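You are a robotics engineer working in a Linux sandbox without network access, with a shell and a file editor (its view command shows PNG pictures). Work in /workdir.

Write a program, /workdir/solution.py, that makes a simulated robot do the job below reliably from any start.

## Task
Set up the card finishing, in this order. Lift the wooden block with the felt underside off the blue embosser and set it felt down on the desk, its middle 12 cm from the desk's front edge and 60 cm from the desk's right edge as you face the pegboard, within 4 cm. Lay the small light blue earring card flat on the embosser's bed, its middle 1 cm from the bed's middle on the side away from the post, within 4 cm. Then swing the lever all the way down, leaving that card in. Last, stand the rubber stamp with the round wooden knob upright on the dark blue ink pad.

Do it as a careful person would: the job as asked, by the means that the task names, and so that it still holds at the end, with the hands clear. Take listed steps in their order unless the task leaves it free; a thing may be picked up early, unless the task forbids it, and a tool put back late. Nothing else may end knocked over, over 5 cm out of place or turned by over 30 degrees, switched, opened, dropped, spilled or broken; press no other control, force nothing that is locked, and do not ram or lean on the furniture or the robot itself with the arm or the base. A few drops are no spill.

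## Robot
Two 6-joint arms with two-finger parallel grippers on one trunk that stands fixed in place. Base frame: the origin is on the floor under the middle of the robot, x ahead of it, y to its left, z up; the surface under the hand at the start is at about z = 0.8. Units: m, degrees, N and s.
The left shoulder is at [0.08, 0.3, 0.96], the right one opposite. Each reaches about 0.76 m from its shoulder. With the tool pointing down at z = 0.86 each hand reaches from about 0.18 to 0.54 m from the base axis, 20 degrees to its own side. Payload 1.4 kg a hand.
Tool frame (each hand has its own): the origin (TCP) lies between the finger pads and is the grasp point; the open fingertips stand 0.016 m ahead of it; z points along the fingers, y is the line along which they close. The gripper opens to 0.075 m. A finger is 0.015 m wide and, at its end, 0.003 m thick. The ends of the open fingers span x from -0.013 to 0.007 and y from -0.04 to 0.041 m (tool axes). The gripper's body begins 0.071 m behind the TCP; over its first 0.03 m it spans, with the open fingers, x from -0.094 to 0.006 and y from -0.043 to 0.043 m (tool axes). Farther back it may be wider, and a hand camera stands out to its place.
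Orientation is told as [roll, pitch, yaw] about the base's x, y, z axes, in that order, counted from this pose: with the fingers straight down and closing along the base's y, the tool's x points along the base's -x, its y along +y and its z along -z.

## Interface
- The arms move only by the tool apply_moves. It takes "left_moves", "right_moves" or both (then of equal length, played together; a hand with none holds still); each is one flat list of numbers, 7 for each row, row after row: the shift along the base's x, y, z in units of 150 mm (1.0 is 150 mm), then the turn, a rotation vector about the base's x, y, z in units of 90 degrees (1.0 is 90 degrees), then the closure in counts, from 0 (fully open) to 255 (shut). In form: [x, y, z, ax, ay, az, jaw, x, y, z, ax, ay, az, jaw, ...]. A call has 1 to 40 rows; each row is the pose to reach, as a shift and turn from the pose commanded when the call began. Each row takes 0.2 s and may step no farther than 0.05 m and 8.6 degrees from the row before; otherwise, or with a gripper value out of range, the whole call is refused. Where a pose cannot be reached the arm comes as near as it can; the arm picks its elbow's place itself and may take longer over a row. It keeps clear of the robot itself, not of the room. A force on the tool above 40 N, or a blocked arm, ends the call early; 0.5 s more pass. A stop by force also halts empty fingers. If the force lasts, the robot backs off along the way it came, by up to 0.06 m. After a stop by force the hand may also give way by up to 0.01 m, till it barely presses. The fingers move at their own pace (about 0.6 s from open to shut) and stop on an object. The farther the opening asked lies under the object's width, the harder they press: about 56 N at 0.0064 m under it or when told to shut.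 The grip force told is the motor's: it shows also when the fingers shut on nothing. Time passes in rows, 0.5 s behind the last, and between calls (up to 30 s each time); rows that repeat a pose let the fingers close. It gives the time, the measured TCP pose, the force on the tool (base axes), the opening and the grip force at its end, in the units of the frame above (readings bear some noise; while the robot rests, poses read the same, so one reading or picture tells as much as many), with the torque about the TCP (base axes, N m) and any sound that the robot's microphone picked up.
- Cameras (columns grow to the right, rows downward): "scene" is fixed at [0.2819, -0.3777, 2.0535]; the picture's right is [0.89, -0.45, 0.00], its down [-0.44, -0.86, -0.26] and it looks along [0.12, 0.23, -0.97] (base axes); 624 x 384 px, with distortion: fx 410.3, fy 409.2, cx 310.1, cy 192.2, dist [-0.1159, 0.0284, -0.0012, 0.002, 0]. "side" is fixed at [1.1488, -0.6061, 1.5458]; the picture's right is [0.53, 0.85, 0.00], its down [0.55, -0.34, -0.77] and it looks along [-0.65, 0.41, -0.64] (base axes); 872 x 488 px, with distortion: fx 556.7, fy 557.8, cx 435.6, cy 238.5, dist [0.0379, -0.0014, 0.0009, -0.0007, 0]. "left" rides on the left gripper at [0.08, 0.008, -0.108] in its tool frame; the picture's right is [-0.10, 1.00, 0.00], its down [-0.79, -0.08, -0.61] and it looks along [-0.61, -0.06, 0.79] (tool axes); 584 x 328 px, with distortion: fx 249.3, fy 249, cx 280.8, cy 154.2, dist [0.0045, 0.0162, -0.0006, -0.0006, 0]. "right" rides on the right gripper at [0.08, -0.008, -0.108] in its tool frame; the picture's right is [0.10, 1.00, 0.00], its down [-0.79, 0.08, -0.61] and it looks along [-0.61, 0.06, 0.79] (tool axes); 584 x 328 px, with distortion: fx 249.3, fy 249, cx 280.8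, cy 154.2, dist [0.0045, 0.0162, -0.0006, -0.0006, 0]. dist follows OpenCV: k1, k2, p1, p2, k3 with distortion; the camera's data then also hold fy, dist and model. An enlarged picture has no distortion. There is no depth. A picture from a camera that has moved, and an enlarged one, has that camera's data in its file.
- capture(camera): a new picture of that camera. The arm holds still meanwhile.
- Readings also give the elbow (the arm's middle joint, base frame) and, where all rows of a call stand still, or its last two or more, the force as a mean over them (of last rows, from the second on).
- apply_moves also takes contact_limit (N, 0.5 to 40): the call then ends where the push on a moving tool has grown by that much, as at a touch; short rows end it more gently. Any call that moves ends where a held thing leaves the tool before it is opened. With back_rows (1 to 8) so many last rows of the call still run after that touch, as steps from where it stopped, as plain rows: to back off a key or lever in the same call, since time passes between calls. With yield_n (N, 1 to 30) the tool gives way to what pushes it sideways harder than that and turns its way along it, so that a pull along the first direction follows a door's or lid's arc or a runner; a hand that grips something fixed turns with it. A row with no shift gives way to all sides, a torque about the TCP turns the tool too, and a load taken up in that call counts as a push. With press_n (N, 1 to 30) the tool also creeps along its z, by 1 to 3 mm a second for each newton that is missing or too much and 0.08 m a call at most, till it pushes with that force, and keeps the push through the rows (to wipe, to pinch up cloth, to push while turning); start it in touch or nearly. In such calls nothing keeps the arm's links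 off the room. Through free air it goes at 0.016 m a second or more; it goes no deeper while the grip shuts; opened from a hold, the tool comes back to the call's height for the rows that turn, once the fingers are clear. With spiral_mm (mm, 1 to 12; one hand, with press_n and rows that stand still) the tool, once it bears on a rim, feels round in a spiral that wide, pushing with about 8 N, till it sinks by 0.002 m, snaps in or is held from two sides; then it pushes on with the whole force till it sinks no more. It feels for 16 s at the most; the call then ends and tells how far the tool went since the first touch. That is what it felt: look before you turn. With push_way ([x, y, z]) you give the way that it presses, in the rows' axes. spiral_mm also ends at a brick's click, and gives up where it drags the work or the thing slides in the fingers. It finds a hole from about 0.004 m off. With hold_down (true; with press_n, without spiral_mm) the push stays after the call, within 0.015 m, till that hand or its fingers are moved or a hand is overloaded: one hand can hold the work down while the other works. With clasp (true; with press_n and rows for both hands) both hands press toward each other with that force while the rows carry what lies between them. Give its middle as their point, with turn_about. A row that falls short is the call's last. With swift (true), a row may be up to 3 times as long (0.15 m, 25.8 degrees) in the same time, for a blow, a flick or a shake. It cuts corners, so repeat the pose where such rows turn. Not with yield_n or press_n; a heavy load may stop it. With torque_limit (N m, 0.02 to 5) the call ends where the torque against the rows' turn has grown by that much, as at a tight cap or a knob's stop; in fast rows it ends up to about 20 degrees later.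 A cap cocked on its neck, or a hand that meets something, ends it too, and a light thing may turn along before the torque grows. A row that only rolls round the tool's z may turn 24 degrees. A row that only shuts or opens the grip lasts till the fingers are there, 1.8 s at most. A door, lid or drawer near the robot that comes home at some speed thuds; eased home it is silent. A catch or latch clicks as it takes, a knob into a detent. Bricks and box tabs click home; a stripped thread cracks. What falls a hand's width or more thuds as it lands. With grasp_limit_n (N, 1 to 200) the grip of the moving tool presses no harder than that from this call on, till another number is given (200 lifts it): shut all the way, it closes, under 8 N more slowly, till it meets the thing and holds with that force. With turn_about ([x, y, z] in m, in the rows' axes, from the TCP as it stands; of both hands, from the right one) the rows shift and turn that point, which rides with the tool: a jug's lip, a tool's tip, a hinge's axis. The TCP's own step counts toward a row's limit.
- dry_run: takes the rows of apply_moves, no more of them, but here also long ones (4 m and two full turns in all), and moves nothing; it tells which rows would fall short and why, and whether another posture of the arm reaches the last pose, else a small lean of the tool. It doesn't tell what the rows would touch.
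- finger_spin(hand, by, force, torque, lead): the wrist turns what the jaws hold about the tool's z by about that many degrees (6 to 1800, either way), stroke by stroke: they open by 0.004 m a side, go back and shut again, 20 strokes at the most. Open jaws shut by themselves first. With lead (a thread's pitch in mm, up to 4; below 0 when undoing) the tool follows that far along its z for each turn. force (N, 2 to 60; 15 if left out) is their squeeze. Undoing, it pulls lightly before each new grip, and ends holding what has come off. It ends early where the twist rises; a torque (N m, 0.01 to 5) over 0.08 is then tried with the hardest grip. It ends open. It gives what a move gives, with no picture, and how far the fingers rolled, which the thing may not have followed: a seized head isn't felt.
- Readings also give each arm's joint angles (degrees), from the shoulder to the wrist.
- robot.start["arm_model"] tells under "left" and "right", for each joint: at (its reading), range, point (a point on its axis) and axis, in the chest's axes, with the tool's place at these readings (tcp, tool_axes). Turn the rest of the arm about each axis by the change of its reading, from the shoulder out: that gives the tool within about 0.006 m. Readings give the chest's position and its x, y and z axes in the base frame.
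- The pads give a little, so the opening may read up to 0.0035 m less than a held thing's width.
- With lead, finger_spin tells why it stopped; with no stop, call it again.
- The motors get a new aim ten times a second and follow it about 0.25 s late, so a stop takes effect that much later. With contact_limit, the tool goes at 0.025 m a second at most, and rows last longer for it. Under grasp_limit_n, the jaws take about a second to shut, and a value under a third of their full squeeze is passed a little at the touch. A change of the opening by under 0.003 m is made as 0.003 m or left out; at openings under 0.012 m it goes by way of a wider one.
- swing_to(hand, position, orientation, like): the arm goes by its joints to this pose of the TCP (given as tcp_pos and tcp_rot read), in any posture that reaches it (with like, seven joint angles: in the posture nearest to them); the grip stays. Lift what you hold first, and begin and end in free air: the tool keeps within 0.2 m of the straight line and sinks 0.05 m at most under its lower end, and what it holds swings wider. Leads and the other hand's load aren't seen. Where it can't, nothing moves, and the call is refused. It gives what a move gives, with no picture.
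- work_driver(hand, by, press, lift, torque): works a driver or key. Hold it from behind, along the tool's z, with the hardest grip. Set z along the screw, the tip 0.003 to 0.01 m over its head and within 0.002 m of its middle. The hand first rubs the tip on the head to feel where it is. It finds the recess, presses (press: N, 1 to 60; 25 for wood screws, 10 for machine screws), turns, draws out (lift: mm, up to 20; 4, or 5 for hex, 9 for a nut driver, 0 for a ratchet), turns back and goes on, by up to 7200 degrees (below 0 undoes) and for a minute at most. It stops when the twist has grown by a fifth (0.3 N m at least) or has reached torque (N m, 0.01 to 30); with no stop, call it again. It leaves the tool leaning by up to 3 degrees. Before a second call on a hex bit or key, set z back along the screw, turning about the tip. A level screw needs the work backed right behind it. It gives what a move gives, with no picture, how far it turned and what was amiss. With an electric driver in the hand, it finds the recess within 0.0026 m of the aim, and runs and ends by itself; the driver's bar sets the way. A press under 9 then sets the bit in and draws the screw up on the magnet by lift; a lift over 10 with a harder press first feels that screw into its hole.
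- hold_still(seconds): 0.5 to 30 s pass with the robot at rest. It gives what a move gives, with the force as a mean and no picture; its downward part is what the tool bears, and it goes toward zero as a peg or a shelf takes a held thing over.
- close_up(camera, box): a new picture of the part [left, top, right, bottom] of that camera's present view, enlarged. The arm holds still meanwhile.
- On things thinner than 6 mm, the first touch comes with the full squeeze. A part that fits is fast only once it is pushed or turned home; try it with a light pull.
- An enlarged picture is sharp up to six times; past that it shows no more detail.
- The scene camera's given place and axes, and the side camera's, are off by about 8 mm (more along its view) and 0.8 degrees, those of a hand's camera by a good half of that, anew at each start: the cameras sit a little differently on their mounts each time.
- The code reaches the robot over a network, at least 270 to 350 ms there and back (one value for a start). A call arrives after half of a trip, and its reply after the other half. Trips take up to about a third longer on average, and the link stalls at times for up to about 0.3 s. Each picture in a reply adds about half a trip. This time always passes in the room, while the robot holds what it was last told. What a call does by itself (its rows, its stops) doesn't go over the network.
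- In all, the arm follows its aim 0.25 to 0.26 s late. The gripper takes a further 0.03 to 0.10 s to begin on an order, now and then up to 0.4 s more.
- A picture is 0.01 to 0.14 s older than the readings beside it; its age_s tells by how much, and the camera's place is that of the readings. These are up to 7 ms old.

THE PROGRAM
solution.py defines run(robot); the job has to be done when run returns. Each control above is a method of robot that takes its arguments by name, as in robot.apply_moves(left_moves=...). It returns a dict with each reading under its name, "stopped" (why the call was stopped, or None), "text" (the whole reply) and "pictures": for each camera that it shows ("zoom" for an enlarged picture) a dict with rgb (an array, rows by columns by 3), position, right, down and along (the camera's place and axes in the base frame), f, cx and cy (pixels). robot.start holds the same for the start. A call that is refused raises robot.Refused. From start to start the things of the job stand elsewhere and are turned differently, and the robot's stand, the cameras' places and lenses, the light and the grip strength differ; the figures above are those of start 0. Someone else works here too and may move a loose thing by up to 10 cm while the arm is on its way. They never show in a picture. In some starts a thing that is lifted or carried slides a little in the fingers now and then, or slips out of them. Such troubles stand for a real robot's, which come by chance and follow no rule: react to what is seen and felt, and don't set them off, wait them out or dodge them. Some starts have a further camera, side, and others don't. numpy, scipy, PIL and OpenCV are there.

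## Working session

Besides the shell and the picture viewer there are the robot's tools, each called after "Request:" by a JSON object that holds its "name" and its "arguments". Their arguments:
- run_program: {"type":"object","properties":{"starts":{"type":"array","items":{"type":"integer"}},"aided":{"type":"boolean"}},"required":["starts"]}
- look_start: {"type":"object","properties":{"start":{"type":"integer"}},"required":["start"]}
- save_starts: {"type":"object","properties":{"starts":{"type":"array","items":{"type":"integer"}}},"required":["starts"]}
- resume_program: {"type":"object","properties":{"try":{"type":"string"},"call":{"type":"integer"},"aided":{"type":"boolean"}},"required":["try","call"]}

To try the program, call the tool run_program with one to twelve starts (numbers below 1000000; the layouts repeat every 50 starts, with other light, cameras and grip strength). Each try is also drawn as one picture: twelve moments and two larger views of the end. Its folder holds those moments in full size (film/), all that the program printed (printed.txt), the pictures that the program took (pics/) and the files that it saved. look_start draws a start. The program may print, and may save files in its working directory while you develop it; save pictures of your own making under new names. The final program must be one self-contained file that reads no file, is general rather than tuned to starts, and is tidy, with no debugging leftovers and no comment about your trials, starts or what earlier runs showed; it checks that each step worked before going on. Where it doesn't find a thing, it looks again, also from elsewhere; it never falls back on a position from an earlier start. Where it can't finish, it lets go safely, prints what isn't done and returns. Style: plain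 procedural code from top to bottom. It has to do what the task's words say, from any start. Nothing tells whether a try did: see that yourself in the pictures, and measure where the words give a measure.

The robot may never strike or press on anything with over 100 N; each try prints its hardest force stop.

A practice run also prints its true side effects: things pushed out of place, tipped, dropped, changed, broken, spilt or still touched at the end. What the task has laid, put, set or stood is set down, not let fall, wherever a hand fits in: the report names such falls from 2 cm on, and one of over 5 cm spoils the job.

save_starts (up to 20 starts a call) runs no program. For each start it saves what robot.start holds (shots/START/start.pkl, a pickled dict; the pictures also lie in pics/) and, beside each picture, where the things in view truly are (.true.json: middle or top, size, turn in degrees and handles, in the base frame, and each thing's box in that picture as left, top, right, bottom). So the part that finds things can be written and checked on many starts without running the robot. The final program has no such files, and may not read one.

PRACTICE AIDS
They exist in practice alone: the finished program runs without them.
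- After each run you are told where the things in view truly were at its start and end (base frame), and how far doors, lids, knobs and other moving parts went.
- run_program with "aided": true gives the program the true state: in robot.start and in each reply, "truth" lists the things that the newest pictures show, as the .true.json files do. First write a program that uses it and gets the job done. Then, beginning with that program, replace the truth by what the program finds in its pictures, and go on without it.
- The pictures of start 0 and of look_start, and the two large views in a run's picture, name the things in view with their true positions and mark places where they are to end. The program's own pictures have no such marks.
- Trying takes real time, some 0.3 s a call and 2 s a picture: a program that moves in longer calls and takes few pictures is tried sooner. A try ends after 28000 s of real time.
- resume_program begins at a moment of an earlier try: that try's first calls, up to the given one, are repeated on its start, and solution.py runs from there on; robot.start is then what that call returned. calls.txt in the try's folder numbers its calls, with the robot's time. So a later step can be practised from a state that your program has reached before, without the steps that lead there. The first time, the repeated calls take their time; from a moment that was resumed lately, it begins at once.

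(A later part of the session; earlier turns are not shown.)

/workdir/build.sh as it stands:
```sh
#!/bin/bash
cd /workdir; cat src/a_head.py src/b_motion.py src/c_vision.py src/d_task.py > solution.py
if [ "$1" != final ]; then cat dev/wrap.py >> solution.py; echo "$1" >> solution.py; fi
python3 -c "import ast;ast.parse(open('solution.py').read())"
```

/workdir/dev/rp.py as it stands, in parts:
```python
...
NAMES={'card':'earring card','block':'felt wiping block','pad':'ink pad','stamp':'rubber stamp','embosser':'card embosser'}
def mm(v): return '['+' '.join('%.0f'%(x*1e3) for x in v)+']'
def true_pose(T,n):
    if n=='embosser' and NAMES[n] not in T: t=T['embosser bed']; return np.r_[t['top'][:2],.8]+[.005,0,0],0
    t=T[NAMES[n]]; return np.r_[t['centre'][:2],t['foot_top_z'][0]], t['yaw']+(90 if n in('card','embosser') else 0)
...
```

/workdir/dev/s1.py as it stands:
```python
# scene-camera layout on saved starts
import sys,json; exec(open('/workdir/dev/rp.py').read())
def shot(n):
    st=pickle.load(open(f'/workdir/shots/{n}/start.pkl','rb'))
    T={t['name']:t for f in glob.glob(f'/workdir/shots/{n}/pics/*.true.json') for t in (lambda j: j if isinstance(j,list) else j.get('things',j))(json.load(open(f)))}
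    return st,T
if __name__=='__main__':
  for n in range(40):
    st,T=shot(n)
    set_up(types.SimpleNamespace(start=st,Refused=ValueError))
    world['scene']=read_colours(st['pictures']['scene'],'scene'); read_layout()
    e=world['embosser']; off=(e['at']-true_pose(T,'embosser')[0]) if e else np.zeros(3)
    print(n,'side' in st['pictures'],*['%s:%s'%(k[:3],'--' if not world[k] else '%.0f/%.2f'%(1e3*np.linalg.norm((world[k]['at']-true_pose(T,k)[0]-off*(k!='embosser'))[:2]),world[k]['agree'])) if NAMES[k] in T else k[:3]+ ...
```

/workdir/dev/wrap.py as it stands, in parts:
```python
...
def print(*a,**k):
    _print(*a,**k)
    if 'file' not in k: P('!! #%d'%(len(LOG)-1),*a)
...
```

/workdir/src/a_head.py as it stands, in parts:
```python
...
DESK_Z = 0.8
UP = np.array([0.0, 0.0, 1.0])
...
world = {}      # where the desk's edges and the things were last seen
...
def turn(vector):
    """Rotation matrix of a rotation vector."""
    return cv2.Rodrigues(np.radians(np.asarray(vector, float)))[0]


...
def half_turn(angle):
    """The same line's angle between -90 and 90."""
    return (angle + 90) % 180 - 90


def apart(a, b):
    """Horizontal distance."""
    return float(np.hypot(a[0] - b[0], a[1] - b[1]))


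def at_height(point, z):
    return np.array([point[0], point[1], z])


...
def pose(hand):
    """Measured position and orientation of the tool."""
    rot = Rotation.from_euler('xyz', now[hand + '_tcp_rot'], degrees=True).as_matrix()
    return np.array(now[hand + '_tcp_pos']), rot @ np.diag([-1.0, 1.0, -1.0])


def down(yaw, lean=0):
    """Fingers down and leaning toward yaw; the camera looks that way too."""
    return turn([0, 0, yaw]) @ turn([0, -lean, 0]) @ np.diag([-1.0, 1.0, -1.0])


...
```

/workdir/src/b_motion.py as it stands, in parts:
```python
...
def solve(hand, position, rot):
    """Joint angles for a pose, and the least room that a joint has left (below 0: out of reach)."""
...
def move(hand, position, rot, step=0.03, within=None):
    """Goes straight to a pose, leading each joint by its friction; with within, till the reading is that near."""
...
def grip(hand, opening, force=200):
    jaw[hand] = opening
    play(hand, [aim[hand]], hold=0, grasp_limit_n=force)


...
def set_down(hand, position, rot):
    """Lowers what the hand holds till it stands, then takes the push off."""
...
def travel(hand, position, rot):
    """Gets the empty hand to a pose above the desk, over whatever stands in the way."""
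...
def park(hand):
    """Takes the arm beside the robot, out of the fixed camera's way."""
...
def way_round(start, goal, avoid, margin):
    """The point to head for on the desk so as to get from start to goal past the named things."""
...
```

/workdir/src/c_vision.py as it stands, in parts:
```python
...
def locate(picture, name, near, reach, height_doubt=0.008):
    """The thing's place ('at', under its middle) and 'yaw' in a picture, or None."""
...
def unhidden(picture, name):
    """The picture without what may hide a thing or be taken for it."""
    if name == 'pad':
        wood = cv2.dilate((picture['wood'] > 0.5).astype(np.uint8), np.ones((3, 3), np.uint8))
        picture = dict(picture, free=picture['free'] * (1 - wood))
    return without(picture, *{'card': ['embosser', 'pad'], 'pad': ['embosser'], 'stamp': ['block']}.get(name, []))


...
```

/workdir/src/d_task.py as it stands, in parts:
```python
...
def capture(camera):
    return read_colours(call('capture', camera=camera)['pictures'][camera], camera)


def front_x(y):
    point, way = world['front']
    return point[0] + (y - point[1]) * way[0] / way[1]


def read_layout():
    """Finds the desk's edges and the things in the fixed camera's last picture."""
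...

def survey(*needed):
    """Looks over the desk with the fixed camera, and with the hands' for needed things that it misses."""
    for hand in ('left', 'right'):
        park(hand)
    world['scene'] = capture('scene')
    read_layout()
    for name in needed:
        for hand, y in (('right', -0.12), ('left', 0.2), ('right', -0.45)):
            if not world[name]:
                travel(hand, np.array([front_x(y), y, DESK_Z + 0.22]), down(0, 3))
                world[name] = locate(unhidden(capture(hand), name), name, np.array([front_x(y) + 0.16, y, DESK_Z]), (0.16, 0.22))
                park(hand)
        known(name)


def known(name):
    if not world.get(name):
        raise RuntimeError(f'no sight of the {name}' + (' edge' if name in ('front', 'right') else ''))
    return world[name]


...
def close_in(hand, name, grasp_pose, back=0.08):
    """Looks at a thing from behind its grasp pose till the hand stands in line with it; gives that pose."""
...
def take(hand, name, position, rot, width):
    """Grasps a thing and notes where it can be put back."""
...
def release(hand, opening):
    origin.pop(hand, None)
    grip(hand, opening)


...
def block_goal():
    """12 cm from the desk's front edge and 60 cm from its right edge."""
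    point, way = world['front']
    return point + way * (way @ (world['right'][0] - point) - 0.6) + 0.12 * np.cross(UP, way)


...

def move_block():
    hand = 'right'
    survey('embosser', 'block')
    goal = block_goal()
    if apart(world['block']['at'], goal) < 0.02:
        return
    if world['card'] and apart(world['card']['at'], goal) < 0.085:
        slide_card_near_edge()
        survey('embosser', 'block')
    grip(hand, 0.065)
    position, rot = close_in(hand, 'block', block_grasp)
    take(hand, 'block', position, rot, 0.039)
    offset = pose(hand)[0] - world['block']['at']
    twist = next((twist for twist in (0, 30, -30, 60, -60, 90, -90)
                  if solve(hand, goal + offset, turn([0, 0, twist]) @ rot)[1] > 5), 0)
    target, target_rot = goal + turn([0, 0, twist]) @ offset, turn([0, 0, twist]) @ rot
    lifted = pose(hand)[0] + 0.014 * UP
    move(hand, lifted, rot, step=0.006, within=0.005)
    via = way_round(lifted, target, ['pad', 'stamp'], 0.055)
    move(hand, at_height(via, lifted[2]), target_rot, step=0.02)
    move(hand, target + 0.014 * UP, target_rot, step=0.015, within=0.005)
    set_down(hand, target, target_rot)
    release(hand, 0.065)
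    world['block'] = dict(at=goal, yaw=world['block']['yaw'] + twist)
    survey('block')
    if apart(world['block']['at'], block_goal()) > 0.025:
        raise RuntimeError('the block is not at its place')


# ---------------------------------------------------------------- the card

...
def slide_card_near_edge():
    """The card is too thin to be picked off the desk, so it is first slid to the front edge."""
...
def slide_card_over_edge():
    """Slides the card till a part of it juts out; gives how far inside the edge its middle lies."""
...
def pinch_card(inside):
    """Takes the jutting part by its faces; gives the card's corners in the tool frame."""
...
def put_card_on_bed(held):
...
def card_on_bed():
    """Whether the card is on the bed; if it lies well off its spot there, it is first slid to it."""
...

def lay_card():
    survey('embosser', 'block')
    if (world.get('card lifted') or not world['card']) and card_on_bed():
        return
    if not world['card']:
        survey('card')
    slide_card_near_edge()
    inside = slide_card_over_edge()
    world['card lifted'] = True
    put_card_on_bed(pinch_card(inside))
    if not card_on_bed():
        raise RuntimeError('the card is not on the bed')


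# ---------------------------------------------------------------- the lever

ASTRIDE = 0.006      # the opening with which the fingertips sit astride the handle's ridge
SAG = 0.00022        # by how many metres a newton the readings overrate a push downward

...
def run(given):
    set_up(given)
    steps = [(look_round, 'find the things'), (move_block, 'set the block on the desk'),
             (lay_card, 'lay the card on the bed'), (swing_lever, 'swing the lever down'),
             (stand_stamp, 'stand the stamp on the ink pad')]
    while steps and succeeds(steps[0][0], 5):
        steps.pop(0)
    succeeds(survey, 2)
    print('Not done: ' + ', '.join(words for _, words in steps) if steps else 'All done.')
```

```bash
cd /workdir; cat > dev/s2.py <<'E'
import sys; src=open('/workdir/dev/s1.py').read().split("if __name__")[0]; exec(src)
for n in range(40):
    st,T=shot(n)
    e,ey=true_pose(T,'embosser'); b,by=true_pose(T,'block'); c,cy=true_pose(T,'card') if NAMES['card'] in T else (np.zeros(3),0)
    goal=np.array([e[0]-.225+.12,e[1]-.05-.2])
    print(n,'emb',mm(e[:2]),'block rel',mm(b-e),'%.0f'%half_turn(by),'card-goal',mm(c[:2]-goal),'%.0f'%(1e3*apart(c,goal)),'pad',mm((true_pose(T,'pad')[0]-e)[:2]) if NAMES['pad'] in T else '', 'stamp',mm((true_pose(T,'stamp')[0]-e)[:2]) if NAMES['stamp'] in T else '')
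E
python3 dev/s2.py; grep -n "block\|!!" runs/030_start3/log.txt | head -40 | cut -c1-190
```

```text
0 emb [565 0] block rel [-20 -45 12] -90 card-goal [-29 100] 104 pad [-185 93] stamp [-87 204]
1 emb [515 0] block rel [-20 -45 12] -90 card-goal [-32 103] 108 pad [-144 124] stamp [23 290]
2 emb [515 50] block rel [-20 -45 12] -90 card-goal [116 126] 171 pad [-143 84] stamp [25 244]
3 emb [515 0] block rel [-20 -45 12] -90 card-goal [34 93] 99 pad [-104 194] stamp [-25 245]
4 emb [515 -50] block rel [-20 -45 12] -90 card-goal [-74 152] 169 pad [-193 36] stamp [-2 275]
5 emb [515 -50] block rel [-20 -45 12] -90 card-goal [70 120] 139 pad [-182 210] stamp [-85 253]
6 emb [515 0] block rel [-20 -45 12] -90 card-goal [-14 175] 176 pad [-161 95] stamp [22 234]
7 emb [515 0] block rel [-20 -45 12] -90 card-goal [99 123] 158 pad [-146 56] stamp [-16 289]
8 emb [565 -50] block rel [-20 -45 12] -90 card-goal [-28 100] 104 pad [-191 139] stamp [-23 199]
9 emb [515 -50] block rel [-20 -45 12] -90 card-goal [131 98] 164 pad [-174 58] stamp [-55 218]
10 emb [465 -50] block rel [-20 -45 12] -90 card-goal [-79 41] 89 pad [-137 148] stamp [-100 290]
11 emb [515 50] block rel [-20 -45 12] -90 card-goal [144 124] 190 pad [-148 56] stamp [-25 306]
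12 emb [465 50] block rel [-20 -45 12] -90 card-goal [97 70] 120 pad [-48 260] stamp [30 173]
13 emb [515 50] block rel [-20 -45 12] -90 card-goal [-77 87] 116 pad [-175 99] stamp [33 156]
14 emb [515 -50] block rel [-20 -45 12] -90 card-goal [110 34] 115 pad [-154 190] stamp [-22 220]
15 emb [515 -50] block rel [-20 -45 12] -90 card-goal [74 62] 97 pad [-167 281] stamp [-64 139]
16 emb [465 -50] block rel [-20 -45 12] -90 card-goal [132 8] 132 pad [-112 177] stamp [14 309]
17 emb [515 0] block rel [-20 -45 12] -90 card-goal [-60 180] 190 pad [-133 46] stamp [-75 243]
18 emb [465 50] block rel [-20 -45 12] -90 card-goal [-39 174] 178 pad [-160 95] stamp [37 170]
19 emb [515 -50] block rel [-20 -45 12] -90 card-goal [-90 123] 152 pad [-145 212] stamp [25 120]
20 emb [465 0] block rel [-20 -45 12] -90 card-goal [150 78] 169 pad [-138 51] stamp [-33 203]
21 emb [515 0] block rel [-20 -45 12] -90 card-goal [86 1] 86 pad [-144 114] stamp [-62 266]
22 emb [465 0] block rel [-20 -45 12] -90 card-goal [-26 136] 138 pad [-137 50] stamp [22 249]
23 emb [515 0] block rel [-20 -45 12] -90 card-goal [143 111] 181 pad [-141 284] stamp [21 195]
24 emb [515 0] block rel [-20 -45 12] -90 card-goal [-15 113] 114 pad [-141 114] stamp [-39 208]
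25 emb [565 -50] block rel [-20 -45 12] -90 card-goal [-65 132] 147 pad [-126 227] stamp [-14 260]
26 emb [565 -50] block rel [-20 -45 12] -90 card-goal [65 91] 112 pad [-151 248] stamp [-11 288]
27 emb [465 -50] block rel [-20 -45 12] -90 card-goal [149 81] 170 pad [-168 187] stamp [-62 177]
28 emb [515 0] block rel [-20 -45 12] -90 card-goal [-93 133] 162 pad [-185 144] stamp [-26 135]
29 emb [565 0] block rel [-20 -45 12] -90 card-goal [-62 104] 121 pad [-163 45] stamp [-23 282]
30 emb [515 -50] block rel [-20 -45 12] -90 card-goal [63 117] 133 pad [-50 156] stamp [-84 272]
31 emb [515 -50] block rel [-20 -45 12] -90 card-goal [-5 229] 229 pad [-99 262] stamp [-101 130]
32 emb [565 0] block rel [-20 -45 12] -90 card-goal [-10 236] 236 pad [-105 232] stamp [-26 123]
33 emb [515 0] block rel [-20 -45 12] -90 card-goal [100 120] 156 pad [-106 211] stamp [24 125]
34 emb [515 0] block rel [-20 -45 12] -90 card-goal [49 87] 100 pad [-114 271] stamp [-5 192]
35 emb [565 50] block rel [-20 -45 12] -90 card-goal [145 90] 171 pad [-179 225] stamp [-51 119]
36 emb [465 0] block rel [-20 -45 12] -90 card-goal [-31 98] 103 pad [-151 123] stamp [-69 169]
37 emb [515 0] block rel [-20 -45 12] -90 card-goal [-10 177] 177 pad [-153 134] stamp [-119 238]
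38 emb [515 50] block rel [-20 -45 12] -90 card-goal [-58 101] 116 pad [-137 58] stamp [18 295]
39 emb [465 50] block rel [-20 -45 12] -90 card-goal [70 38] 80 pad [3 185] stamp [22 303]
6:== move_block #10 t=28
8: #14 grip 0.065 -> 0.0651 0.0 block[495 -45 829] y-90 t0
10: #18 right sees block [495 -42 812] y-90 tilt 0 1 a0.98 v1.00 err [0 3 -0] yaw -0
12: #20 right sees block [494 -40 814] y-90 tilt -1 0 a0.95 v1.00 err [-1 5 2] yaw -0
14: #22 grip 0.000 -> 0.0394 30.1 block[492 -45 829] y-89 t0
15: #23 move [490 -46 850] err [-1 -1 -2] 1 * block[491 -46 840] y-89 t0
16: #24 move [386 -261 850] err [-1 2 1] 0  block[388 -252 828] y-88 t19
17: #28 move [386 -261 837] err [0 6 4] 1 * block[388 -249 822] y-88 t9
18: #29 move [386 -261 813] err [1 11 22] 4  block[389 -246 818] y-90 t0
19: #31 grip 0.065 -> 0.0651 0.0 block[389 -246 818] y-90 t2
21: #37 scene sees block NONE
24: #38 scene sees block NONE
31: #44 scene sees block NONE
42:!! #59 lay_card: no sight of the card
47: #64 scene sees block NONE
54: #70 scene sees block NONE
65:!! #85 lay_card: no sight of the card
70: #90 scene sees block NONE
77: #96 scene sees block NONE
88:!! #111 lay_card: no sight of the card
93: #116 scene sees block NONE
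100: #122 scene sees block NONE
111:!! #137 lay_card: no sight of the card
116: #142 scene sees block NONE
123: #148 scene sees block NONE
134:!! #163 lay_card: no sight of the card
138: #168 scene sees block NONE
140:!! #168 Not done: lay the card on the bed, swing the lever down, stand the stamp on the ink pad
141:END t=458 card[413 -243 800] y-177 t0 block[389 -246 818] y-90 t2 pad[411 194 807] y165 t0 stamp[490 245 839] y-92 t0 embosser[515 0 821] y-90 t0
```

```bash
cd /workdir; python3 - <<'E'
import re
p='src/d_task.py'; s=open(p).read()
old=s[s.index('def survey(*needed):'):s.index('def known(name):')]
new='''def seek(name):
    """Looks for a thing with the hands' cameras if the fixed one has missed it; gives it or None."""
    for hand, y in (('right', -0.12), ('left', 0.2), ('right', -0.45)):
        if not world[name]:
            travel(hand, np.array([front_x(y), y, DESK_Z + 0.22]), down(0, 3))
            middle = np.array([front_x(y) + 0.16, y, DESK_Z])
            world[name] = locate(unhidden(capture(hand), name), name, middle, (0.16, 0.22))
            park(hand)
    return world[name]


def survey(*needed):
    """Looks over the desk with the arms out of the way, and makes sure of the needed things."""
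    for hand in ('left', 'right'):
        park(hand)
    world['scene'] = capture('scene')
    read_layout()
    for name in needed:
        seek(name)
        known(name)


'''
s=s.replace(old,new)
old=s[s.index('def move_block():'):s.index('# ---------------------------------------------------------------- the card')]
new='''def carry_block(goal):
    hand = 'right'
    grip(hand, 0.065)
    position, rot = close_in(hand, 'block', block_grasp)
    take(hand, 'block', position, rot, 0.039)
    offset = pose(hand)[0] - world['block']['at']
    twist = next((twist for twist in (0, 30, -30, 60, -60, 90, -90)
                  if solve(hand, goal + offset, turn([0, 0, twist]) @ rot)[1] > 5), 0)
    target, target_rot = goal + turn([0, 0, twist]) @ offset, turn([0, 0, twist]) @ rot
    lifted = at_height(pose(hand)[0], target[2] + 0.036)
    move(hand, lifted, rot, step=0.008, within=0.005)
    via = way_round(lifted, target, ['embosser', 'pad', 'stamp'], 0.055)
    move(hand, at_height(via, lifted[2]), target_rot, step=0.02)
    move(hand, target + 0.024 * UP, target_rot, step=0.015, within=0.005)
    set_down(hand, target, target_rot)
    release(hand, 0.065)


def move_block():
    survey('embosser', 'block')
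    if apart(world['block']['at'], block_goal()) < 0.025:
        return
    if world['card'] and apart(world['card']['at'], block_goal()) < 0.075:
        slide_card_near_edge()
        survey('embosser', 'block')
    carry_block(block_goal())
    survey('block')
    if apart(world['block']['at'], block_goal()) > 0.025:
        raise RuntimeError('the block is not at its place')


'''
s=s.replace(old,new)
old=s[s.index('def lay_card():'):s.index('# ---------------------------------------------------------------- the lever')]
new='''def lay_card():
    survey('embosser', 'block')
    if (world.get('card lifted') or not world['card']) and card_on_bed():
        return
    if not seek('card'):
        carry_block(block_goal() + [0.1, -0.06, 0])      # it may be standing on the card
        survey('card')
    slide_card_near_edge()
    move_block()                                         # in case it has been shifted
    seek('card')
    inside = slide_card_over_edge()
    world['card lifted'] = True
    put_card_on_bed(pinch_card(inside))
    if not card_on_bed():
        raise RuntimeError('the card is not on the bed')


'''
s=s.replace(old,new)
s=s.replace('''             (stand_stamp, 'stand the stamp on the ink pad')]''','''             (stand_stamp, 'stand the stamp on the ink pad'), (move_block, 'make sure of the block')]''')
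open(p,'w').write(s)
E
sed -n '/^def carry_block/,/^def move_block/p' src/d_task.py | head -5; ./build.sh
```

```text
def carry_block(goal):
    hand = 'right'
    grip(hand, 0.065)
    position, rot = close_in(hand, 'block', block_grasp)
    take(hand, 'block', position, rot, 0.039)
```

```bash
cd /workdir; sed -i "s/way_round(lifted, target, \['embosser', 'pad', 'stamp'\], 0.055)/way_round(lifted, target, ['pad', 'stamp'], 0.055)/" src/d_task.py; ./build.sh; grep -n "way_round(lifted" solution.py
```

```text
796:    via = way_round(lifted, target, ['pad', 'stamp'], 0.055)
```

Request:
{"name": "run_program", "arguments": {"starts": [3,1,2,4,5,39,21,11], "aided": true}}

```text
start 3: the program ran to its end; ended at 877 s after 353 calls; force stops 0; side effects: card blue on the floor; card blue was dropped, not set down; picture: runs/031_start3/film.png
truly, at the start (base frame, m): felt wiping block middle [0.495, -0.045, 0.829], turned -90.0 degrees; desk front top [0.43, -0.05, 0.8], turned -90.0 degrees; earring card middle [0.444, -0.157, 0.8], turned 168.0 degrees; embosser bed top [0.51, 0.0, 0.812], turned -90.0 degrees; embosser lever middle [0.534, 0.0, 0.88], turned to -0.0 degrees (shut 0.0, open 45.0); rubber stamp middle [0.49, 0.245, 0.839], turned -92.0 degrees; ink pad middle [0.411, 0.194, 0.807], turned 165.0 degrees; blue jar lid middle [0.615, 0.315, 0.867], turned -90.0 degrees; blue bead jar middle [0.615, 0.315, 0.835], turned -90.0 degrees; red jar lid middle [0.615, 0.24, 0.867], turned -90.0 degrees; red bead jar middle [0.615, 0.24, 0.835], turned -90.0 degrees; white jar lid middle [0.615, 0.39, 0.867], turned -90.0 degrees; white bead jar middle [0.615, 0.39, 0.835], turned -90.0 degrees; bangle middle [0.62, 0.48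, 0.803], turned -90.0 degrees; index card middle [0.615, -0.52, 0.801], turned -90.0 degrees; card embosser middle [0.515, 0.0, 0.821], turned -90.0 degrees
truly, at the end (base frame, m): felt wiping block middle [0.485, -0.316, 0.817], turned -84.0 degrees; desk front top [0.43, -0.05, 0.8], turned -90.0 degrees; earring card middle [0.202, -0.548, 0.0], turned -85.0 degrees; embosser bed top [0.51, 0.0, 0.812], turned -90.0 degrees; embosser lever middle [0.534, 0.0, 0.88], turned to -0.0 degrees (shut 0.0, open 45.0); rubber stamp middle [0.49, 0.245, 0.839], turned -92.0 degrees; ink pad middle [0.411, 0.194, 0.807], turned 165.0 degrees
truly, parts that move: embosser lever turns from 0 (shut) to 45 (open) degrees: -0 at the start, -0 to -0 on the way, -0 at the end; wide shallow drawer slides from 0 (shut) to 360 (open) mm: 0 at the start, 0 to 0 on the way, 0 at the end; right top drawer slides from 0 (shut) to 360 (open) mm: 0 at the start, 0 to 0 on the way, 0 at the end; tare key slides from 0 (shut) to 2 (open) mm: -0 at the start, -0 to -0 on the way, -0 at the end; right middle drawer slides from 0 (shut) to 360 (open) mm: 0 at the start, 0 to 0 on the way, 0 at the end; counter plus key slides from 0 (shut) to 2 (open) mm: -0 at the start, -0 to -0 on the way, -0 at the end; counter zero key slides from 0 (shut) to 2 (open) mm: -0 at the start, -0 to -0 on the way, -0 at the end
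lay_card: no sight of the card
lay_card: stopped in row 12 (right hand): the held thing left the tool; the commanded pose is now the measured one
lay_card: no sight of the card
lay_card: no sight of the card
lay_card: no sight of the card
Not done: lay the card on the bed, swing the lever down, stand the stamp on the ink pad, make sure of the block

start 1: the program ran to its end; ended at 204 s after 89 calls; force stops 0; side effects: none; picture: runs/031_start1/film.png
truly, at the start (base frame, m): felt wiping block middle [0.495, -0.045, 0.829], turned -90.0 degrees; desk front top [0.43, -0.05, 0.8], turned -90.0 degrees; earring card middle [0.378, -0.147, 0.8], turned 137.0 degrees; embosser bed top [0.51, 0.0, 0.812], turned -90.0 degrees; embosser lever middle [0.534, 0.0, 0.88], turned to -0.0 degrees (shut 0.0, open 45.0); rubber stamp middle [0.538, 0.29, 0.839], turned 129.0 degrees; ink pad middle [0.371, 0.124, 0.807], turned -175.0 degrees; blue jar lid middle [0.615, 0.315, 0.867], turned -90.0 degrees; blue bead jar middle [0.615, 0.315, 0.835], turned -90.0 degrees; red jar lid middle [0.615, 0.24, 0.867], turned -90.0 degrees; red bead jar middle [0.615, 0.24, 0.835], turned -90.0 degrees; white jar lid middle [0.615, 0.39, 0.867], turned -90.0 degrees; white bead jar middle [0.615, 0.39, 0.835], turned -90.0 degrees; bangle middle [0.62, 0.48, 0.803], turned -90.0 degrees; index card middle [0.615, -0.52, 0.801], turned -90.0 degrees; card embosser middle [0.515, 0.0, 0.821], turned -90.0 degrees
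truly, at the end (base frame, m): felt wiping block middle [0.407, -0.24, 0.817], turned -91.0 degrees; desk front top [0.43, -0.05, 0.8], turned -90.0 degrees; earring card middle [0.378, -0.147, 0.8], turned 137.0 degrees; embosser bed top [0.51, 0.0, 0.812], turned -90.0 degrees; embosser lever middle [0.534, 0.0, 0.88], turned to -0.0 degrees (shut 0.0, open 45.0); rubber stamp middle [0.538, 0.29, 0.839], turned 129.0 degrees; ink pad middle [0.371, 0.124, 0.807], turned -175.0 degrees
truly, parts that move: embosser lever turns from 0 (shut) to 45 (open) degrees: -0 at the start, -0 to -0 on the way, -0 at the end; tare key slides from 0 (shut) to 2 (open) mm: -0 at the start, -0 to -0 on the way, -0 at the end; wide shallow drawer slides from 0 (shut) to 360 (open) mm: 0 at the start, 0 to 0 on the way, 0 at the end; counter plus key slides from 0 (shut) to 2 (open) mm: -0 at the start, -0 to -0 on the way, -0 at the end; counter zero key slides from 0 (shut) to 2 (open) mm: -0 at the start, -0 to -0 on the way, -0 at the end; mirror light key slides from 0 (shut) to 2 (open) mm: -0 at the start, -0 to -0 on the way, -0 at the end
move_block: the block is not at its place
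move_block: no way to get the hand to the block
move_block: no way to get the hand to the block
move_block: no way to get the hand to the block
move_block: no way to get the hand to the block
Not done: set the block on the desk, lay the card on the bed, swing the lever down, stand the stamp on the ink pad, make sure of the block

start 2: the program ran to its end; ended at 565 s after 233 calls; force stops 0; side effects: none; picture: runs/031_start2/film.png
truly, at the start (base frame, m): felt wiping block middle [0.495, 0.005, 0.829], turned -90.0 degrees; desk front top [0.43, 0.0, 0.8], turned -90.0 degrees; earring card middle [0.526, -0.074, 0.8], turned -78.0 degrees; embosser bed top [0.51, 0.05, 0.812], turned -90.0 degrees; embosser lever middle [0.534, 0.05, 0.88], turned to -0.0 degrees (shut 0.0, open 45.0); rubber stamp middle [0.54, 0.294, 0.839], turned 84.0 degrees; ink pad middle [0.372, 0.134, 0.807], turned -87.0 degrees; red jar lid middle [0.615, 0.29, 0.867], turned -90.0 degrees; red bead jar middle [0.615, 0.29, 0.835], turned -90.0 degrees; blue jar lid middle [0.615, 0.365, 0.867], turned -90.0 degrees; blue bead jar middle [0.615, 0.365, 0.835], turned -90.0 degrees; white jar lid middle [0.615, 0.44, 0.867], turned -90.0 degrees; white bead jar middle [0.615, 0.44, 0.835], turned -90.0 degrees; index card middle [0.615, -0.47, 0.801], turned -90.0 degrees; card embosser middle [0.515, 0.05, 0.821], turned -90.0 degrees; bangle middle [0.62, 0.53, 0.803], turned -90.0 degrees
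truly, at the end (base frame, m): felt wiping block middle [0.407, -0.203, 0.817], turned -90.0 degrees; desk front top [0.43, 0.0, 0.8], turned -90.0 degrees; earring card middle [0.496, 0.049, 0.812], turned -49.0 degrees; embosser bed top [0.51, 0.05, 0.812], turned -90.0 degrees; embosser lever middle [0.534, 0.05, 0.88], turned to -0.0 degrees (shut 0.0, open 45.0); rubber stamp middle [0.383, 0.132, 0.854], turned 94.0 degrees; ink pad middle [0.372, 0.134, 0.807], turned -87.0 degrees
truly, parts that move: embosser lever turns from 0 (shut) to 45 (open) degrees: -0 at the start, -0 to 43.7 on the way, -0 at the end; wide shallow drawer slides from 0 (shut) to 360 (open) mm: 0 at the start, 0 to 0 on the way, 0 at the end; counter plus key slides from 0 (shut) to 2 (open) mm: -0 at the start, -0 to -0 on the way, -0 at the end; tare key slides from 0 (shut) to 2 (open) mm: -0 at the start, -0 to -0 on the way, -0 at the end; counter zero key slides from 0 (shut) to 2 (open) mm: -0 at the start, -0 to -0 on the way, -0 at the end; right top drawer slides from 0 (shut) to 360 (open) mm: 0 at the start, 0 to 0 on the way, 0 at the end; right middle drawer slides from 0 (shut) to 360 (open) mm: 0 at the start, 0 to 0 on the way, 0 at the end; mirror light key slides from 0 (shut) to 2 (open) mm: -0 at the start, -0 to -0 on the way, -0 at the end
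lay_card: stopped in row 18 (right hand): the held thing left the tool; the commanded pose is now the measured one
All done.

start 4: the program ran to its end; ended at 907 s after 388 calls; force stops 0; side effects: card blue on the floor; card blue was dropped, not set down; picture: runs/031_start4/film.png
truly, at the start (base frame, m): felt wiping block middle [0.495, -0.095, 0.829], turned -90.0 degrees; desk front top [0.43, -0.1, 0.8], turned -90.0 degrees; earring card middle [0.336, -0.148, 0.8], turned 51.0 degrees; embosser bed top [0.51, -0.05, 0.812], turned -90.0 degrees; embosser lever middle [0.534, -0.05, 0.88], turned to -0.0 degrees (shut 0.0, open 45.0); rubber stamp middle [0.513, 0.225, 0.839], turned 8.0 degrees; ink pad middle [0.322, -0.014, 0.807], turned -100.0 degrees; blue jar lid middle [0.615, 0.265, 0.867], turned -90.0 degrees; white jar lid middle [0.615, 0.34, 0.867], turned -90.0 degrees; blue bead jar middle [0.615, 0.265, 0.835], turned -90.0 degrees; white bead jar middle [0.615, 0.34, 0.835], turned -90.0 degrees; red jar lid middle [0.615, 0.19, 0.867], turned -90.0 degrees; red bead jar middle [0.615, 0.19, 0.835], turned -90.0 degrees; bangle middle [0.62, 0.43, 0.803], turned -90.0 degrees; card embosser middle [0.515, -0.05, 0.821], turned -90.0 degrees; wide shallow drawer middle [0.493, -0.089, 0.698], slid to 0.0 (shut 0.0, open 0.36)
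truly, at the end (base frame, m): felt wiping block middle [0.505, -0.35, 0.817], turned -87.0 degrees; desk front top [0.43, -0.1, 0.8], turned -90.0 degrees; earring card middle [0.316, -0.535, 0.0], turned 0.0 degrees; embosser bed top [0.545, -0.033, 0.812], turned -84.0 degrees; embosser lever middle [0.569, -0.03, 0.88], turned to -0.0 degrees (shut 0.0, open 45.0); rubber stamp middle [0.513, 0.225, 0.839], turned 8.0 degrees; ink pad middle [0.322, -0.014, 0.807], turned -100.0 degrees
truly, parts that move: embosser lever turns from 0 (shut) to 45 (open) degrees: -0 at the start, -0 to -0 on the way, -0 at the end; wide shallow drawer slides from 0 (shut) to 360 (open) mm: 0 at the start, 0 to 0 on the way, 0 at the end; right top drawer slides from 0 (shut) to 360 (open) mm: 0 at the start, 0 to 0 on the way, 0 at the end; tare key slides from 0 (shut) to 2 (open) mm: -0 at the start, -0 to -0 on the way, -0 at the end; right middle drawer slides from 0 (shut) to 360 (open) mm: 0 at the start, 0 to 0 on the way, 0 at the end; counter plus key slides from 0 (shut) to 2 (open) mm: -0 at the start, -0 to -0 on the way, -0 at the end; counter zero key slides from 0 (shut) to 2 (open) mm: -0 at the start, -0 to -0 on the way, -0 at the end
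lay_card: no sight of the embosser
lay_card: the desk's edge is not in sight
lay_card: no sight of the card
lay_card: no sight of the card
lay_card: no sight of the card
Not done: lay the card on the bed, swing the lever down, stand the stamp on the ink pad, make sure of the block

start 5: the program ran to its end; ended at 629 s after 284 calls; force stops 0; side effects: none; picture: runs/031_start5/film.png
truly, at the start (base frame, m): felt wiping block middle [0.495, -0.095, 0.829], turned -90.0 degrees; desk front top [0.43, -0.1, 0.8], turned -90.0 degrees; earring card middle [0.48, -0.18, 0.8], turned -35.0 degrees; embosser bed top [0.51, -0.05, 0.812], turned -90.0 degrees; embosser lever middle [0.534, -0.05, 0.88], turned to -0.0 degrees (shut 0.0, open 45.0); rubber stamp middle [0.43, 0.203, 0.839], turned -146.0 degrees; ink pad middle [0.333, 0.16, 0.807], turned -2.0 degrees; white jar lid middle [0.615, 0.34, 0.867], turned -90.0 degrees; blue jar lid middle [0.615, 0.265, 0.867], turned -90.0 degrees; white bead jar middle [0.615, 0.34, 0.835], turned -90.0 degrees; blue bead jar middle [0.615, 0.265, 0.835], turned -90.0 degrees; red jar lid middle [0.615, 0.19, 0.867], turned -90.0 degrees; red bead jar middle [0.615, 0.19, 0.835], turned -90.0 degrees; bangle middle [0.62, 0.43, 0.803], turned -90.0 degrees; card embosser middle [0.515, -0.05, 0.821], turned -90.0 degrees; wide shallow drawer middle [0.493, -0.089, 0.698], slid to 0.0 (shut 0.0, open 0.36)
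truly, at the end (base frame, m): felt wiping block middle [0.418, -0.298, 0.817], turned -92.0 degrees; desk front top [0.43, -0.1, 0.8], turned -90.0 degrees; earring card middle [0.51, -0.05, 0.812], turned -5.0 degrees; embosser bed top [0.51, -0.05, 0.812], turned -90.0 degrees; embosser lever middle [0.534, -0.05, 0.88], turned to -0.0 degrees (shut 0.0, open 45.0); rubber stamp middle [0.337, 0.158, 0.854], turned 178.0 degrees; ink pad middle [0.333, 0.16, 0.807], turned -2.0 degrees
truly, parts that move: embosser lever turns from 0 (shut) to 45 (open) degrees: -0 at the start, -0 to 43.7 on the way, -0 at the end; wide shallow drawer slides from 0 (shut) to 360 (open) mm: 0 at the start, 0 to 0 on the way, 0 at the end; tare key slides from 0 (shut) to 2 (open) mm: -0 at the start, -0 to -0 on the way, -0 at the end; right top drawer slides from 0 (shut) to 360 (open) mm: 0 at the start, 0 to 0 on the way, 0 at the end; counter plus key slides from 0 (shut) to 2 (open) mm: -0 at the start, -0 to -0 on the way, -0 at the end; right middle drawer slides from 0 (shut) to 360 (open) mm: 0 at the start, 0 to 0 on the way, 0 at the end; counter zero key slides from 0 (shut) to 2 (open) mm: -0 at the start, -0 to -0 on the way, -0 at the end; spray bottle trigger turns from 0 (shut) to 20 (open) degrees: -0 at the start, -0 to -0 on the way, -0 at the end
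lay_card: stopped in row 12 (right hand): the held thing left the tool; the commanded pose is now the measured one
lay_card: no sight of the embosser
All done.

start 39: the program ran to its end; ended at 459 s after 196 calls; force stops 0; side effects: none; picture: runs/031_start39/film.png
truly, at the start (base frame, m): felt wiping block middle [0.445, 0.005, 0.829], turned -90.0 degrees; desk front top [0.38, 0.0, 0.8], turned -90.0 degrees; earring card middle [0.43, -0.162, 0.8], turned -78.0 degrees; embosser bed top [0.46, 0.05, 0.812], turned -90.0 degrees; embosser lever middle [0.484, 0.05, 0.88], turned to -0.0 degrees (shut 0.0, open 45.0); rubber stamp middle [0.487, 0.353, 0.839], turned -133.0 degrees; ink pad middle [0.468, 0.235, 0.807], turned 138.0 degrees; red jar lid middle [0.565, 0.29, 0.867], turned -90.0 degrees; red bead jar middle [0.565, 0.29, 0.835], turned -90.0 degrees; blue jar lid middle [0.565, 0.365, 0.867], turned -90.0 degrees; blue bead jar middle [0.565, 0.365, 0.835], turned -90.0 degrees; white jar lid middle [0.565, 0.44, 0.867], turned -90.0 degrees; white bead jar middle [0.565, 0.44, 0.835], turned -90.0 degrees; index card middle [0.565, -0.47, 0.801], turned -90.0 degrees; card embosser middle [0.465, 0.05, 0.821], turned -90.0 degrees; resin pendant middle [0.68, 0.29, 0.803], turned 0.0 degrees
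truly, at the end (base frame, m): felt wiping block middle [0.353, -0.195, 0.817], turned -99.0 degrees; desk front top [0.38, 0.0, 0.8], turned -90.0 degrees; earring card middle [0.457, 0.049, 0.812], turned -57.0 degrees; embosser bed top [0.46, 0.05, 0.812], turned -90.0 degrees; embosser lever middle [0.484, 0.05, 0.88], turned to -0.0 degrees (shut 0.0, open 45.0); rubber stamp middle [0.472, 0.228, 0.854], turned 141.0 degrees; ink pad middle [0.468, 0.235, 0.807], turned 138.0 degrees
truly, parts that move: embosser lever turns from 0 (shut) to 45 (open) degrees: -0 at the start, -0 to 43.1 on the way, -0 at the end; wide shallow drawer slides from 0 (shut) to 360 (open) mm: 0 at the start, 0 to 0 on the way, 0 at the end; counter plus key slides from 0 (shut) to 2 (open) mm: -0 at the start, -0 to -0 on the way, -0 at the end; tare key slides from 0 (shut) to 2 (open) mm: -0 at the start, -0 to -0 on the way, -0 at the end; counter zero key slides from 0 (shut) to 2 (open) mm: -0 at the start, -0 to -0 on the way, -0 at the end; right top drawer slides from 0 (shut) to 360 (open) mm: 0 at the start, 0 to 0 on the way, 0 at the end; right middle drawer slides from 0 (shut) to 360 (open) mm: 0 at the start, 0 to 0 on the way, 0 at the end; mirror light key slides from 0 (shut) to 2 (open) mm: -0 at the start, -0 to -0 on the way, -0 at the end
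All done.

start 21: the program ran to its end; ended at 424 s after 177 calls; force stops 0; side effects: none; picture: runs/031_start21/film.png
truly, at the start (base frame, m): felt wiping block middle [0.495, -0.045, 0.829], turned -90.0 degrees; desk front top [0.43, -0.05, 0.8], turned -90.0 degrees; earring card middle [0.496, -0.249, 0.8], turned -23.0 degrees; embosser bed top [0.51, 0.0, 0.812], turned -90.0 degrees; embosser lever middle [0.534, 0.0, 0.88], turned to -0.0 degrees (shut 0.0, open 45.0); rubber stamp middle [0.453, 0.266, 0.839], turned -22.0 degrees; ink pad middle [0.371, 0.114, 0.807], turned -100.0 degrees; blue jar lid middle [0.615, 0.315, 0.867], turned -90.0 degrees; blue bead jar middle [0.615, 0.315, 0.835], turned -90.0 degrees; red jar lid middle [0.615, 0.24, 0.867], turned -90.0 degrees; red bead jar middle [0.615, 0.24, 0.835], turned -90.0 degrees; white jar lid middle [0.615, 0.39, 0.867], turned -90.0 degrees; white bead jar middle [0.615, 0.39, 0.835], turned -90.0 degrees; bangle middle [0.62, 0.48, 0.803], turned -90.0 degrees; index card middle [0.615, -0.52, 0.801], turned -90.0 degrees; card embosser middle [0.515, 0.0, 0.821], turned -90.0 degrees
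truly, at the end (base frame, m): felt wiping block middle [0.412, -0.248, 0.817], turned -90.0 degrees; desk front top [0.43, -0.05, 0.8], turned -90.0 degrees; earring card middle [0.504, 0.004, 0.812], turned 7.0 degrees; embosser bed top [0.51, 0.0, 0.812], turned -90.0 degrees; embosser lever middle [0.534, 0.0, 0.88], turned to -0.0 degrees (shut 0.0, open 45.0); rubber stamp middle [0.374, 0.111, 0.854], turned -103.0 degrees; ink pad middle [0.371, 0.114, 0.807], turned -100.0 degrees
truly, parts that move: embosser lever turns from 0 (shut) to 45 (open) degrees: -0 at the start, -0 to 43.9 on the way, -0 at the end; wide shallow drawer slides from 0 (shut) to 360 (open) mm: 0 at the start, 0 to 0 on the way, 0 at the end; right top drawer slides from 0 (shut) to 360 (open) mm: 0 at the start, 0 to 0 on the way, 0 at the end; tare key slides from 0 (shut) to 2 (open) mm: -0 at the start, -0 to -0 on the way, -0 at the end; counter plus key slides from 0 (shut) to 2 (open) mm: -0 at the start, -0 to -0 on the way, -0 at the end; right middle drawer slides from 0 (shut) to 360 (open) mm: 0 at the start, 0 to 0 on the way, 0 at the end; counter zero key slides from 0 (shut) to 2 (open) mm: -0 at the start, -0 to -0 on the way, -0 at the end; mirror light key slides from 0 (shut) to 2 (open) mm: -0 at the start, -0 to -0 on the way, -0 at the end
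All done.

start 11: the program ran to its end; ended at 607 s after 264 calls; force stops 0; side effects: none; picture: runs/031_start11/film.png
truly, at the start (base frame, m): felt wiping block middle [0.495, 0.005, 0.829], turned -90.0 degrees; desk front top [0.43, 0.0, 0.8], turned -90.0 degrees; earring card middle [0.554, -0.076, 0.8], turned -8.0 degrees; embosser bed top [0.51, 0.05, 0.812], turned -90.0 degrees; embosser lever middle [0.534, 0.05, 0.88], turned to -0.0 degrees (shut 0.0, open 45.0); rubber stamp middle [0.49, 0.356, 0.839], turned -1.0 degrees; ink pad middle [0.367, 0.106, 0.807], turned -140.0 degrees; red jar lid middle [0.615, 0.29, 0.867], turned -90.0 degrees; red bead jar middle [0.615, 0.29, 0.835], turned -90.0 degrees; blue jar lid middle [0.615, 0.365, 0.867], turned -90.0 degrees; blue bead jar middle [0.615, 0.365, 0.835], turned -90.0 degrees; white jar lid middle [0.615, 0.44, 0.867], turned -90.0 degrees; white bead jar middle [0.615, 0.44, 0.835], turned -90.0 degrees; card embosser middle [0.515, 0.05, 0.821], turned -90.0 degrees; index card middle [0.615, -0.47, 0.801], turned -90.0 degrees; bangle middle [0.62, 0.53, 0.803], turned -90.0 degrees
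truly, at the end (base frame, m): felt wiping block middle [0.408, -0.221, 0.817], turned -91.0 degrees; desk front top [0.43, 0.0, 0.8], turned -90.0 degrees; earring card middle [0.484, 0.039, 0.812], turned 21.0 degrees; embosser bed top [0.497, 0.041, 0.812], turned -87.0 degrees; embosser lever middle [0.52, 0.042, 0.88], turned to -0.0 degrees (shut 0.0, open 45.0); rubber stamp middle [0.379, 0.104, 0.854], turned 38.0 degrees; ink pad middle [0.367, 0.106, 0.807], turned -140.0 degrees
truly, parts that move: embosser lever turns from 0 (shut) to 45 (open) degrees: -0 at the start, -0 to 45 on the way, -0 at the end; right top drawer slides from 0 (shut) to 360 (open) mm: 0 at the start, 0 to 0 on the way, 0 at the end; wide shallow drawer slides from 0 (shut) to 360 (open) mm: 0 at the start, 0 to 0 on the way, 0 at the end; counter plus key slides from 0 (shut) to 2 (open) mm: -0 at the start, -0 to -0 on the way, -0 at the end; tare key slides from 0 (shut) to 2 (open) mm: -0 at the start, -0 to -0 on the way, -0 at the end; counter zero key slides from 0 (shut) to 2 (open) mm: -0 at the start, -0 to -0 on the way, -0 at the end; right middle drawer slides from 0 (shut) to 360 (open) mm: 0 at the start, 0 to 0 on the way, 0 at the end; mirror light key slides from 0 (shut) to 2 (open) mm: -0 at the start, -0 to -0 on the way, -0 at the end
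swing_lever: stopped in row 9 (left hand): the held thing left the tool; the commanded pose is now the measured one
swing_lever: stopped in row 9 (left hand): the held thing left the tool; the commanded pose is now the measured one
swing_lever: stopped in row 9 (left hand): the held thing left the tool; the commanded pose is now the measured one
swing_lever: stopped in row 9 (left hand): the held thing left the tool; the commanded pose is now the measured one
All done.
```

```bash
cd /workdir; cut -c1-150 runs/031_start3/log.txt | grep -v "travel" | sed -n '8,100p'
```

```text
 #21 move [494 -44 840] err [-3 -1 -2] 1 * 
 #22 grip 0.000 -> 0.0394 29.6 block[493 -45 829] y-89 t0
 #23 move [491 -45 860] err [0 -1 -2] 1 * block[493 -46 848] y-89 t0
 #24 move [387 -261 860] err [-2 0 -1] 0  block[388 -255 853] y-89 t1
 #25 move [387 -261 848] err [-2 -0 -3] 0 * block[387 -256 840] y-89 t1
 #26 move [387 -261 814] err [-2 0 7] 0  block[388 -255 817] y-89 t0
 #28 grip 0.065 -> 0.0655 0.1 block[388 -255 817] y-89 t0
 #34 scene sees block NONE
== lay_card #34 t=93
 #35 scene sees block NONE
== slide_card_near_edge #35 t=93
 #36 grip 0.000 -> 0.0 36.6 
 #39 right sees card [443 -154 797] y77 tilt 0 -0 a1.00 v1.00 err [-1 3 -3] yaw -1
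 #40 move [443 -148 821] err [-1 -1 -3] 1 * 
 #46 drag [441 -148 797] [52 -106 0] card[487 -244 800] y166 t0
 #49 right sees card [487 -244 796] y74 tilt 0 -0 a1.00 v1.00 err [0 0 -4] yaw -2
 #50 move [493 -239 820] err [-3 1 -3] 1 * 
 #56 drag [491 -239 796] [-171 -216 0] card[332 -438 800] y169 t0
 #59 right sees card [332 -443 796] y78 tilt -0 0 a0.98 v0.92 err [-0 -5 -4] yaw -1
 #60 move [334 -438 820] err [-1 2 -1] 0 * 
 #66 drag [332 -437 796] [-16 -127 0] card[317 -543 800] y168 t0
== move_block #66 t=164
 #70 scene sees block NONE
 #71 grip 0.065 -> 0.0651 0.1 block[333 -310 817] y-91 t0
 #75 right sees block [332 -309 795] y-91 tilt 0 1 a0.98 v1.00 err [-1 1 -5] yaw -0
 #76 move [331 -339 864] err [-2 1 -3] 1  
 #77 right sees block [332 -308 795] y-92 tilt 0 1 a1.00 v1.00 err [-1 2 -5] yaw -1
 #78 move [331 -314 822] err [-2 -0 -1] 0 * 
 #79 grip 0.000 -> 0.0394 30.1 block[331 -310 817] y-90 t0
 #80 move [328 -312 860] err [-0 -1 1] 0 * block[331 -311 859] y-90 t1
 #81 move [386 -260 860] err [-0 1 -2] 0  block[387 -258 854] y-90 t1
 #82 move [386 -260 848] err [-3 -1 -2] 0 * block[385 -258 842] y-90 t1
 #83 move [386 -260 814] err [-2 -1 6] 0  block[386 -259 817] y-90 t0
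 #85 grip 0.065 -> 0.0655 0.2 block[386 -259 817] y-90 t0
 #91 scene sees block NONE
== slide_card_over_edge #91 t=225
 #94 right sees card [317 -548 798] y77 tilt -1 0 a0.95 v1.00 err [-0 -5 -2] yaw -1
 #95 move [326 -550 822] err [-2 1 -1] 0 * 
 #106 drag [326 -548 798] [-18 0 -0] card[312 -543 800] y166 t0
 #109 right sees card [311 -548 799] y74 tilt -1 1 a0.95 v1.00 err [-1 -5 -1] yaw -2
 #110 move [320 -550 823] err [-1 1 -2] 0 * 
 #121 drag [320 -548 799] [-12 0 -0] card[202 -548 0] y-85 t180
 #124 right sees card NONE
!! #124 lay_card: no sight of the card
== let_go #124 t=278
 #126 grip 0.075 -> 0.0749 0.1 
 #128 grip 0.075 -> 0.0749 0.1 
== lay_card #129 t=285
 #132 scene sees block NONE
 #132 scene sees card NONE
== card_on_bed #132 t=290
 #135 right sees embosser [515 3 799] y-1 tilt 1 -0 a0.86 v0.95 err [0 3 -1] yaw -1
 #135 card on plate None card[202 -548 0] y-85 t180 embosser[515 0 821] y-90 t0
 #138 right sees card NONE
 #143 left sees card NONE
 #148 right sees card NONE
 #151 grip 0.065 -> 0.0651 0.1 
 #155 right sees block [383 -253 795] y-91 tilt 0 -1 a1.00 v1.00 err [-3 6 -5] yaw -1
 #156 move [382 -292 856] err [-2 -0 -4] 1  
 #157 right sees block [384 -253 796] y-91 tilt -0 2 a0.98 v1.00 err [-2 6 -4] yaw -1
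 #158 move [384 -258 823] err [-1 0 -3] 1 * 
 #159 grip 0.000 -> 0.0394 30.2 
#160 STOPPED stopped in row 12 (right hand): the held thing left the tool; the commanded pose is now the measured one
!! #160 lay_card: stopped in row 12 (right hand): the held thing left the tool; the commanded pose is now the measured one
== let_go #160 t=368
 #162 grip 0.075 -> 0.0749 0.0 
== lay_card #165 t=376
 #169 scene sees block NONE
 #169 scene sees card NONE
== card_on_bed #169 t=387
 #172 right sees embosser [508 4 800] y-2 tilt 0 -2 a0.81 v0.41 err [-7 4 0] yaw -2
 #172 card on plate None card[202 -548 0] y-85 t180 embosser[515 0 821] y-90 t0
 #175 right sees card NONE
 #180 left sees card NONE
 #185 right sees card NONE
 #188 grip 0.065 -> 0.0651 0.1 
 #192 right sees block [375 -264 795] y-88 tilt 1 0 a1.00 v1.00 err [-0 2 -5] yaw -1
 #193 move [376 -295 863] err [-2 0 -3] 0  
 #194 right sees block [373 -262 794] y-88 tilt 1 1 a0.97 v1.00 err [-2 4 -6] yaw -1
 #195 move [374 -268 821] err [-3 1 -1] 1 * 
 #196 grip 0.000 -> 0.0398 30.3 
 #197 move [369 -266 859] err [1 -0 1] 0 * 
 #198 move [485 -319 859] err [-1 -0 -2] 0  
 #199 move [485 -319 847] err [-1 0 -2] 0 * 
 #200 move [485 -319 813] err [-1 -0 4] 0  
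 #201 move [485 -319 803] err [-0 -0 13] 0  
 #203 grip 0.065 -> 0.0644 0.0 
 #209 scene sees block NONE
 #209 scene sees card NONE
 #212 right sees card NONE
 #217 left sees card NONE
 #222 right sees card NONE
!! #224 lay_card: no sight of the card
```

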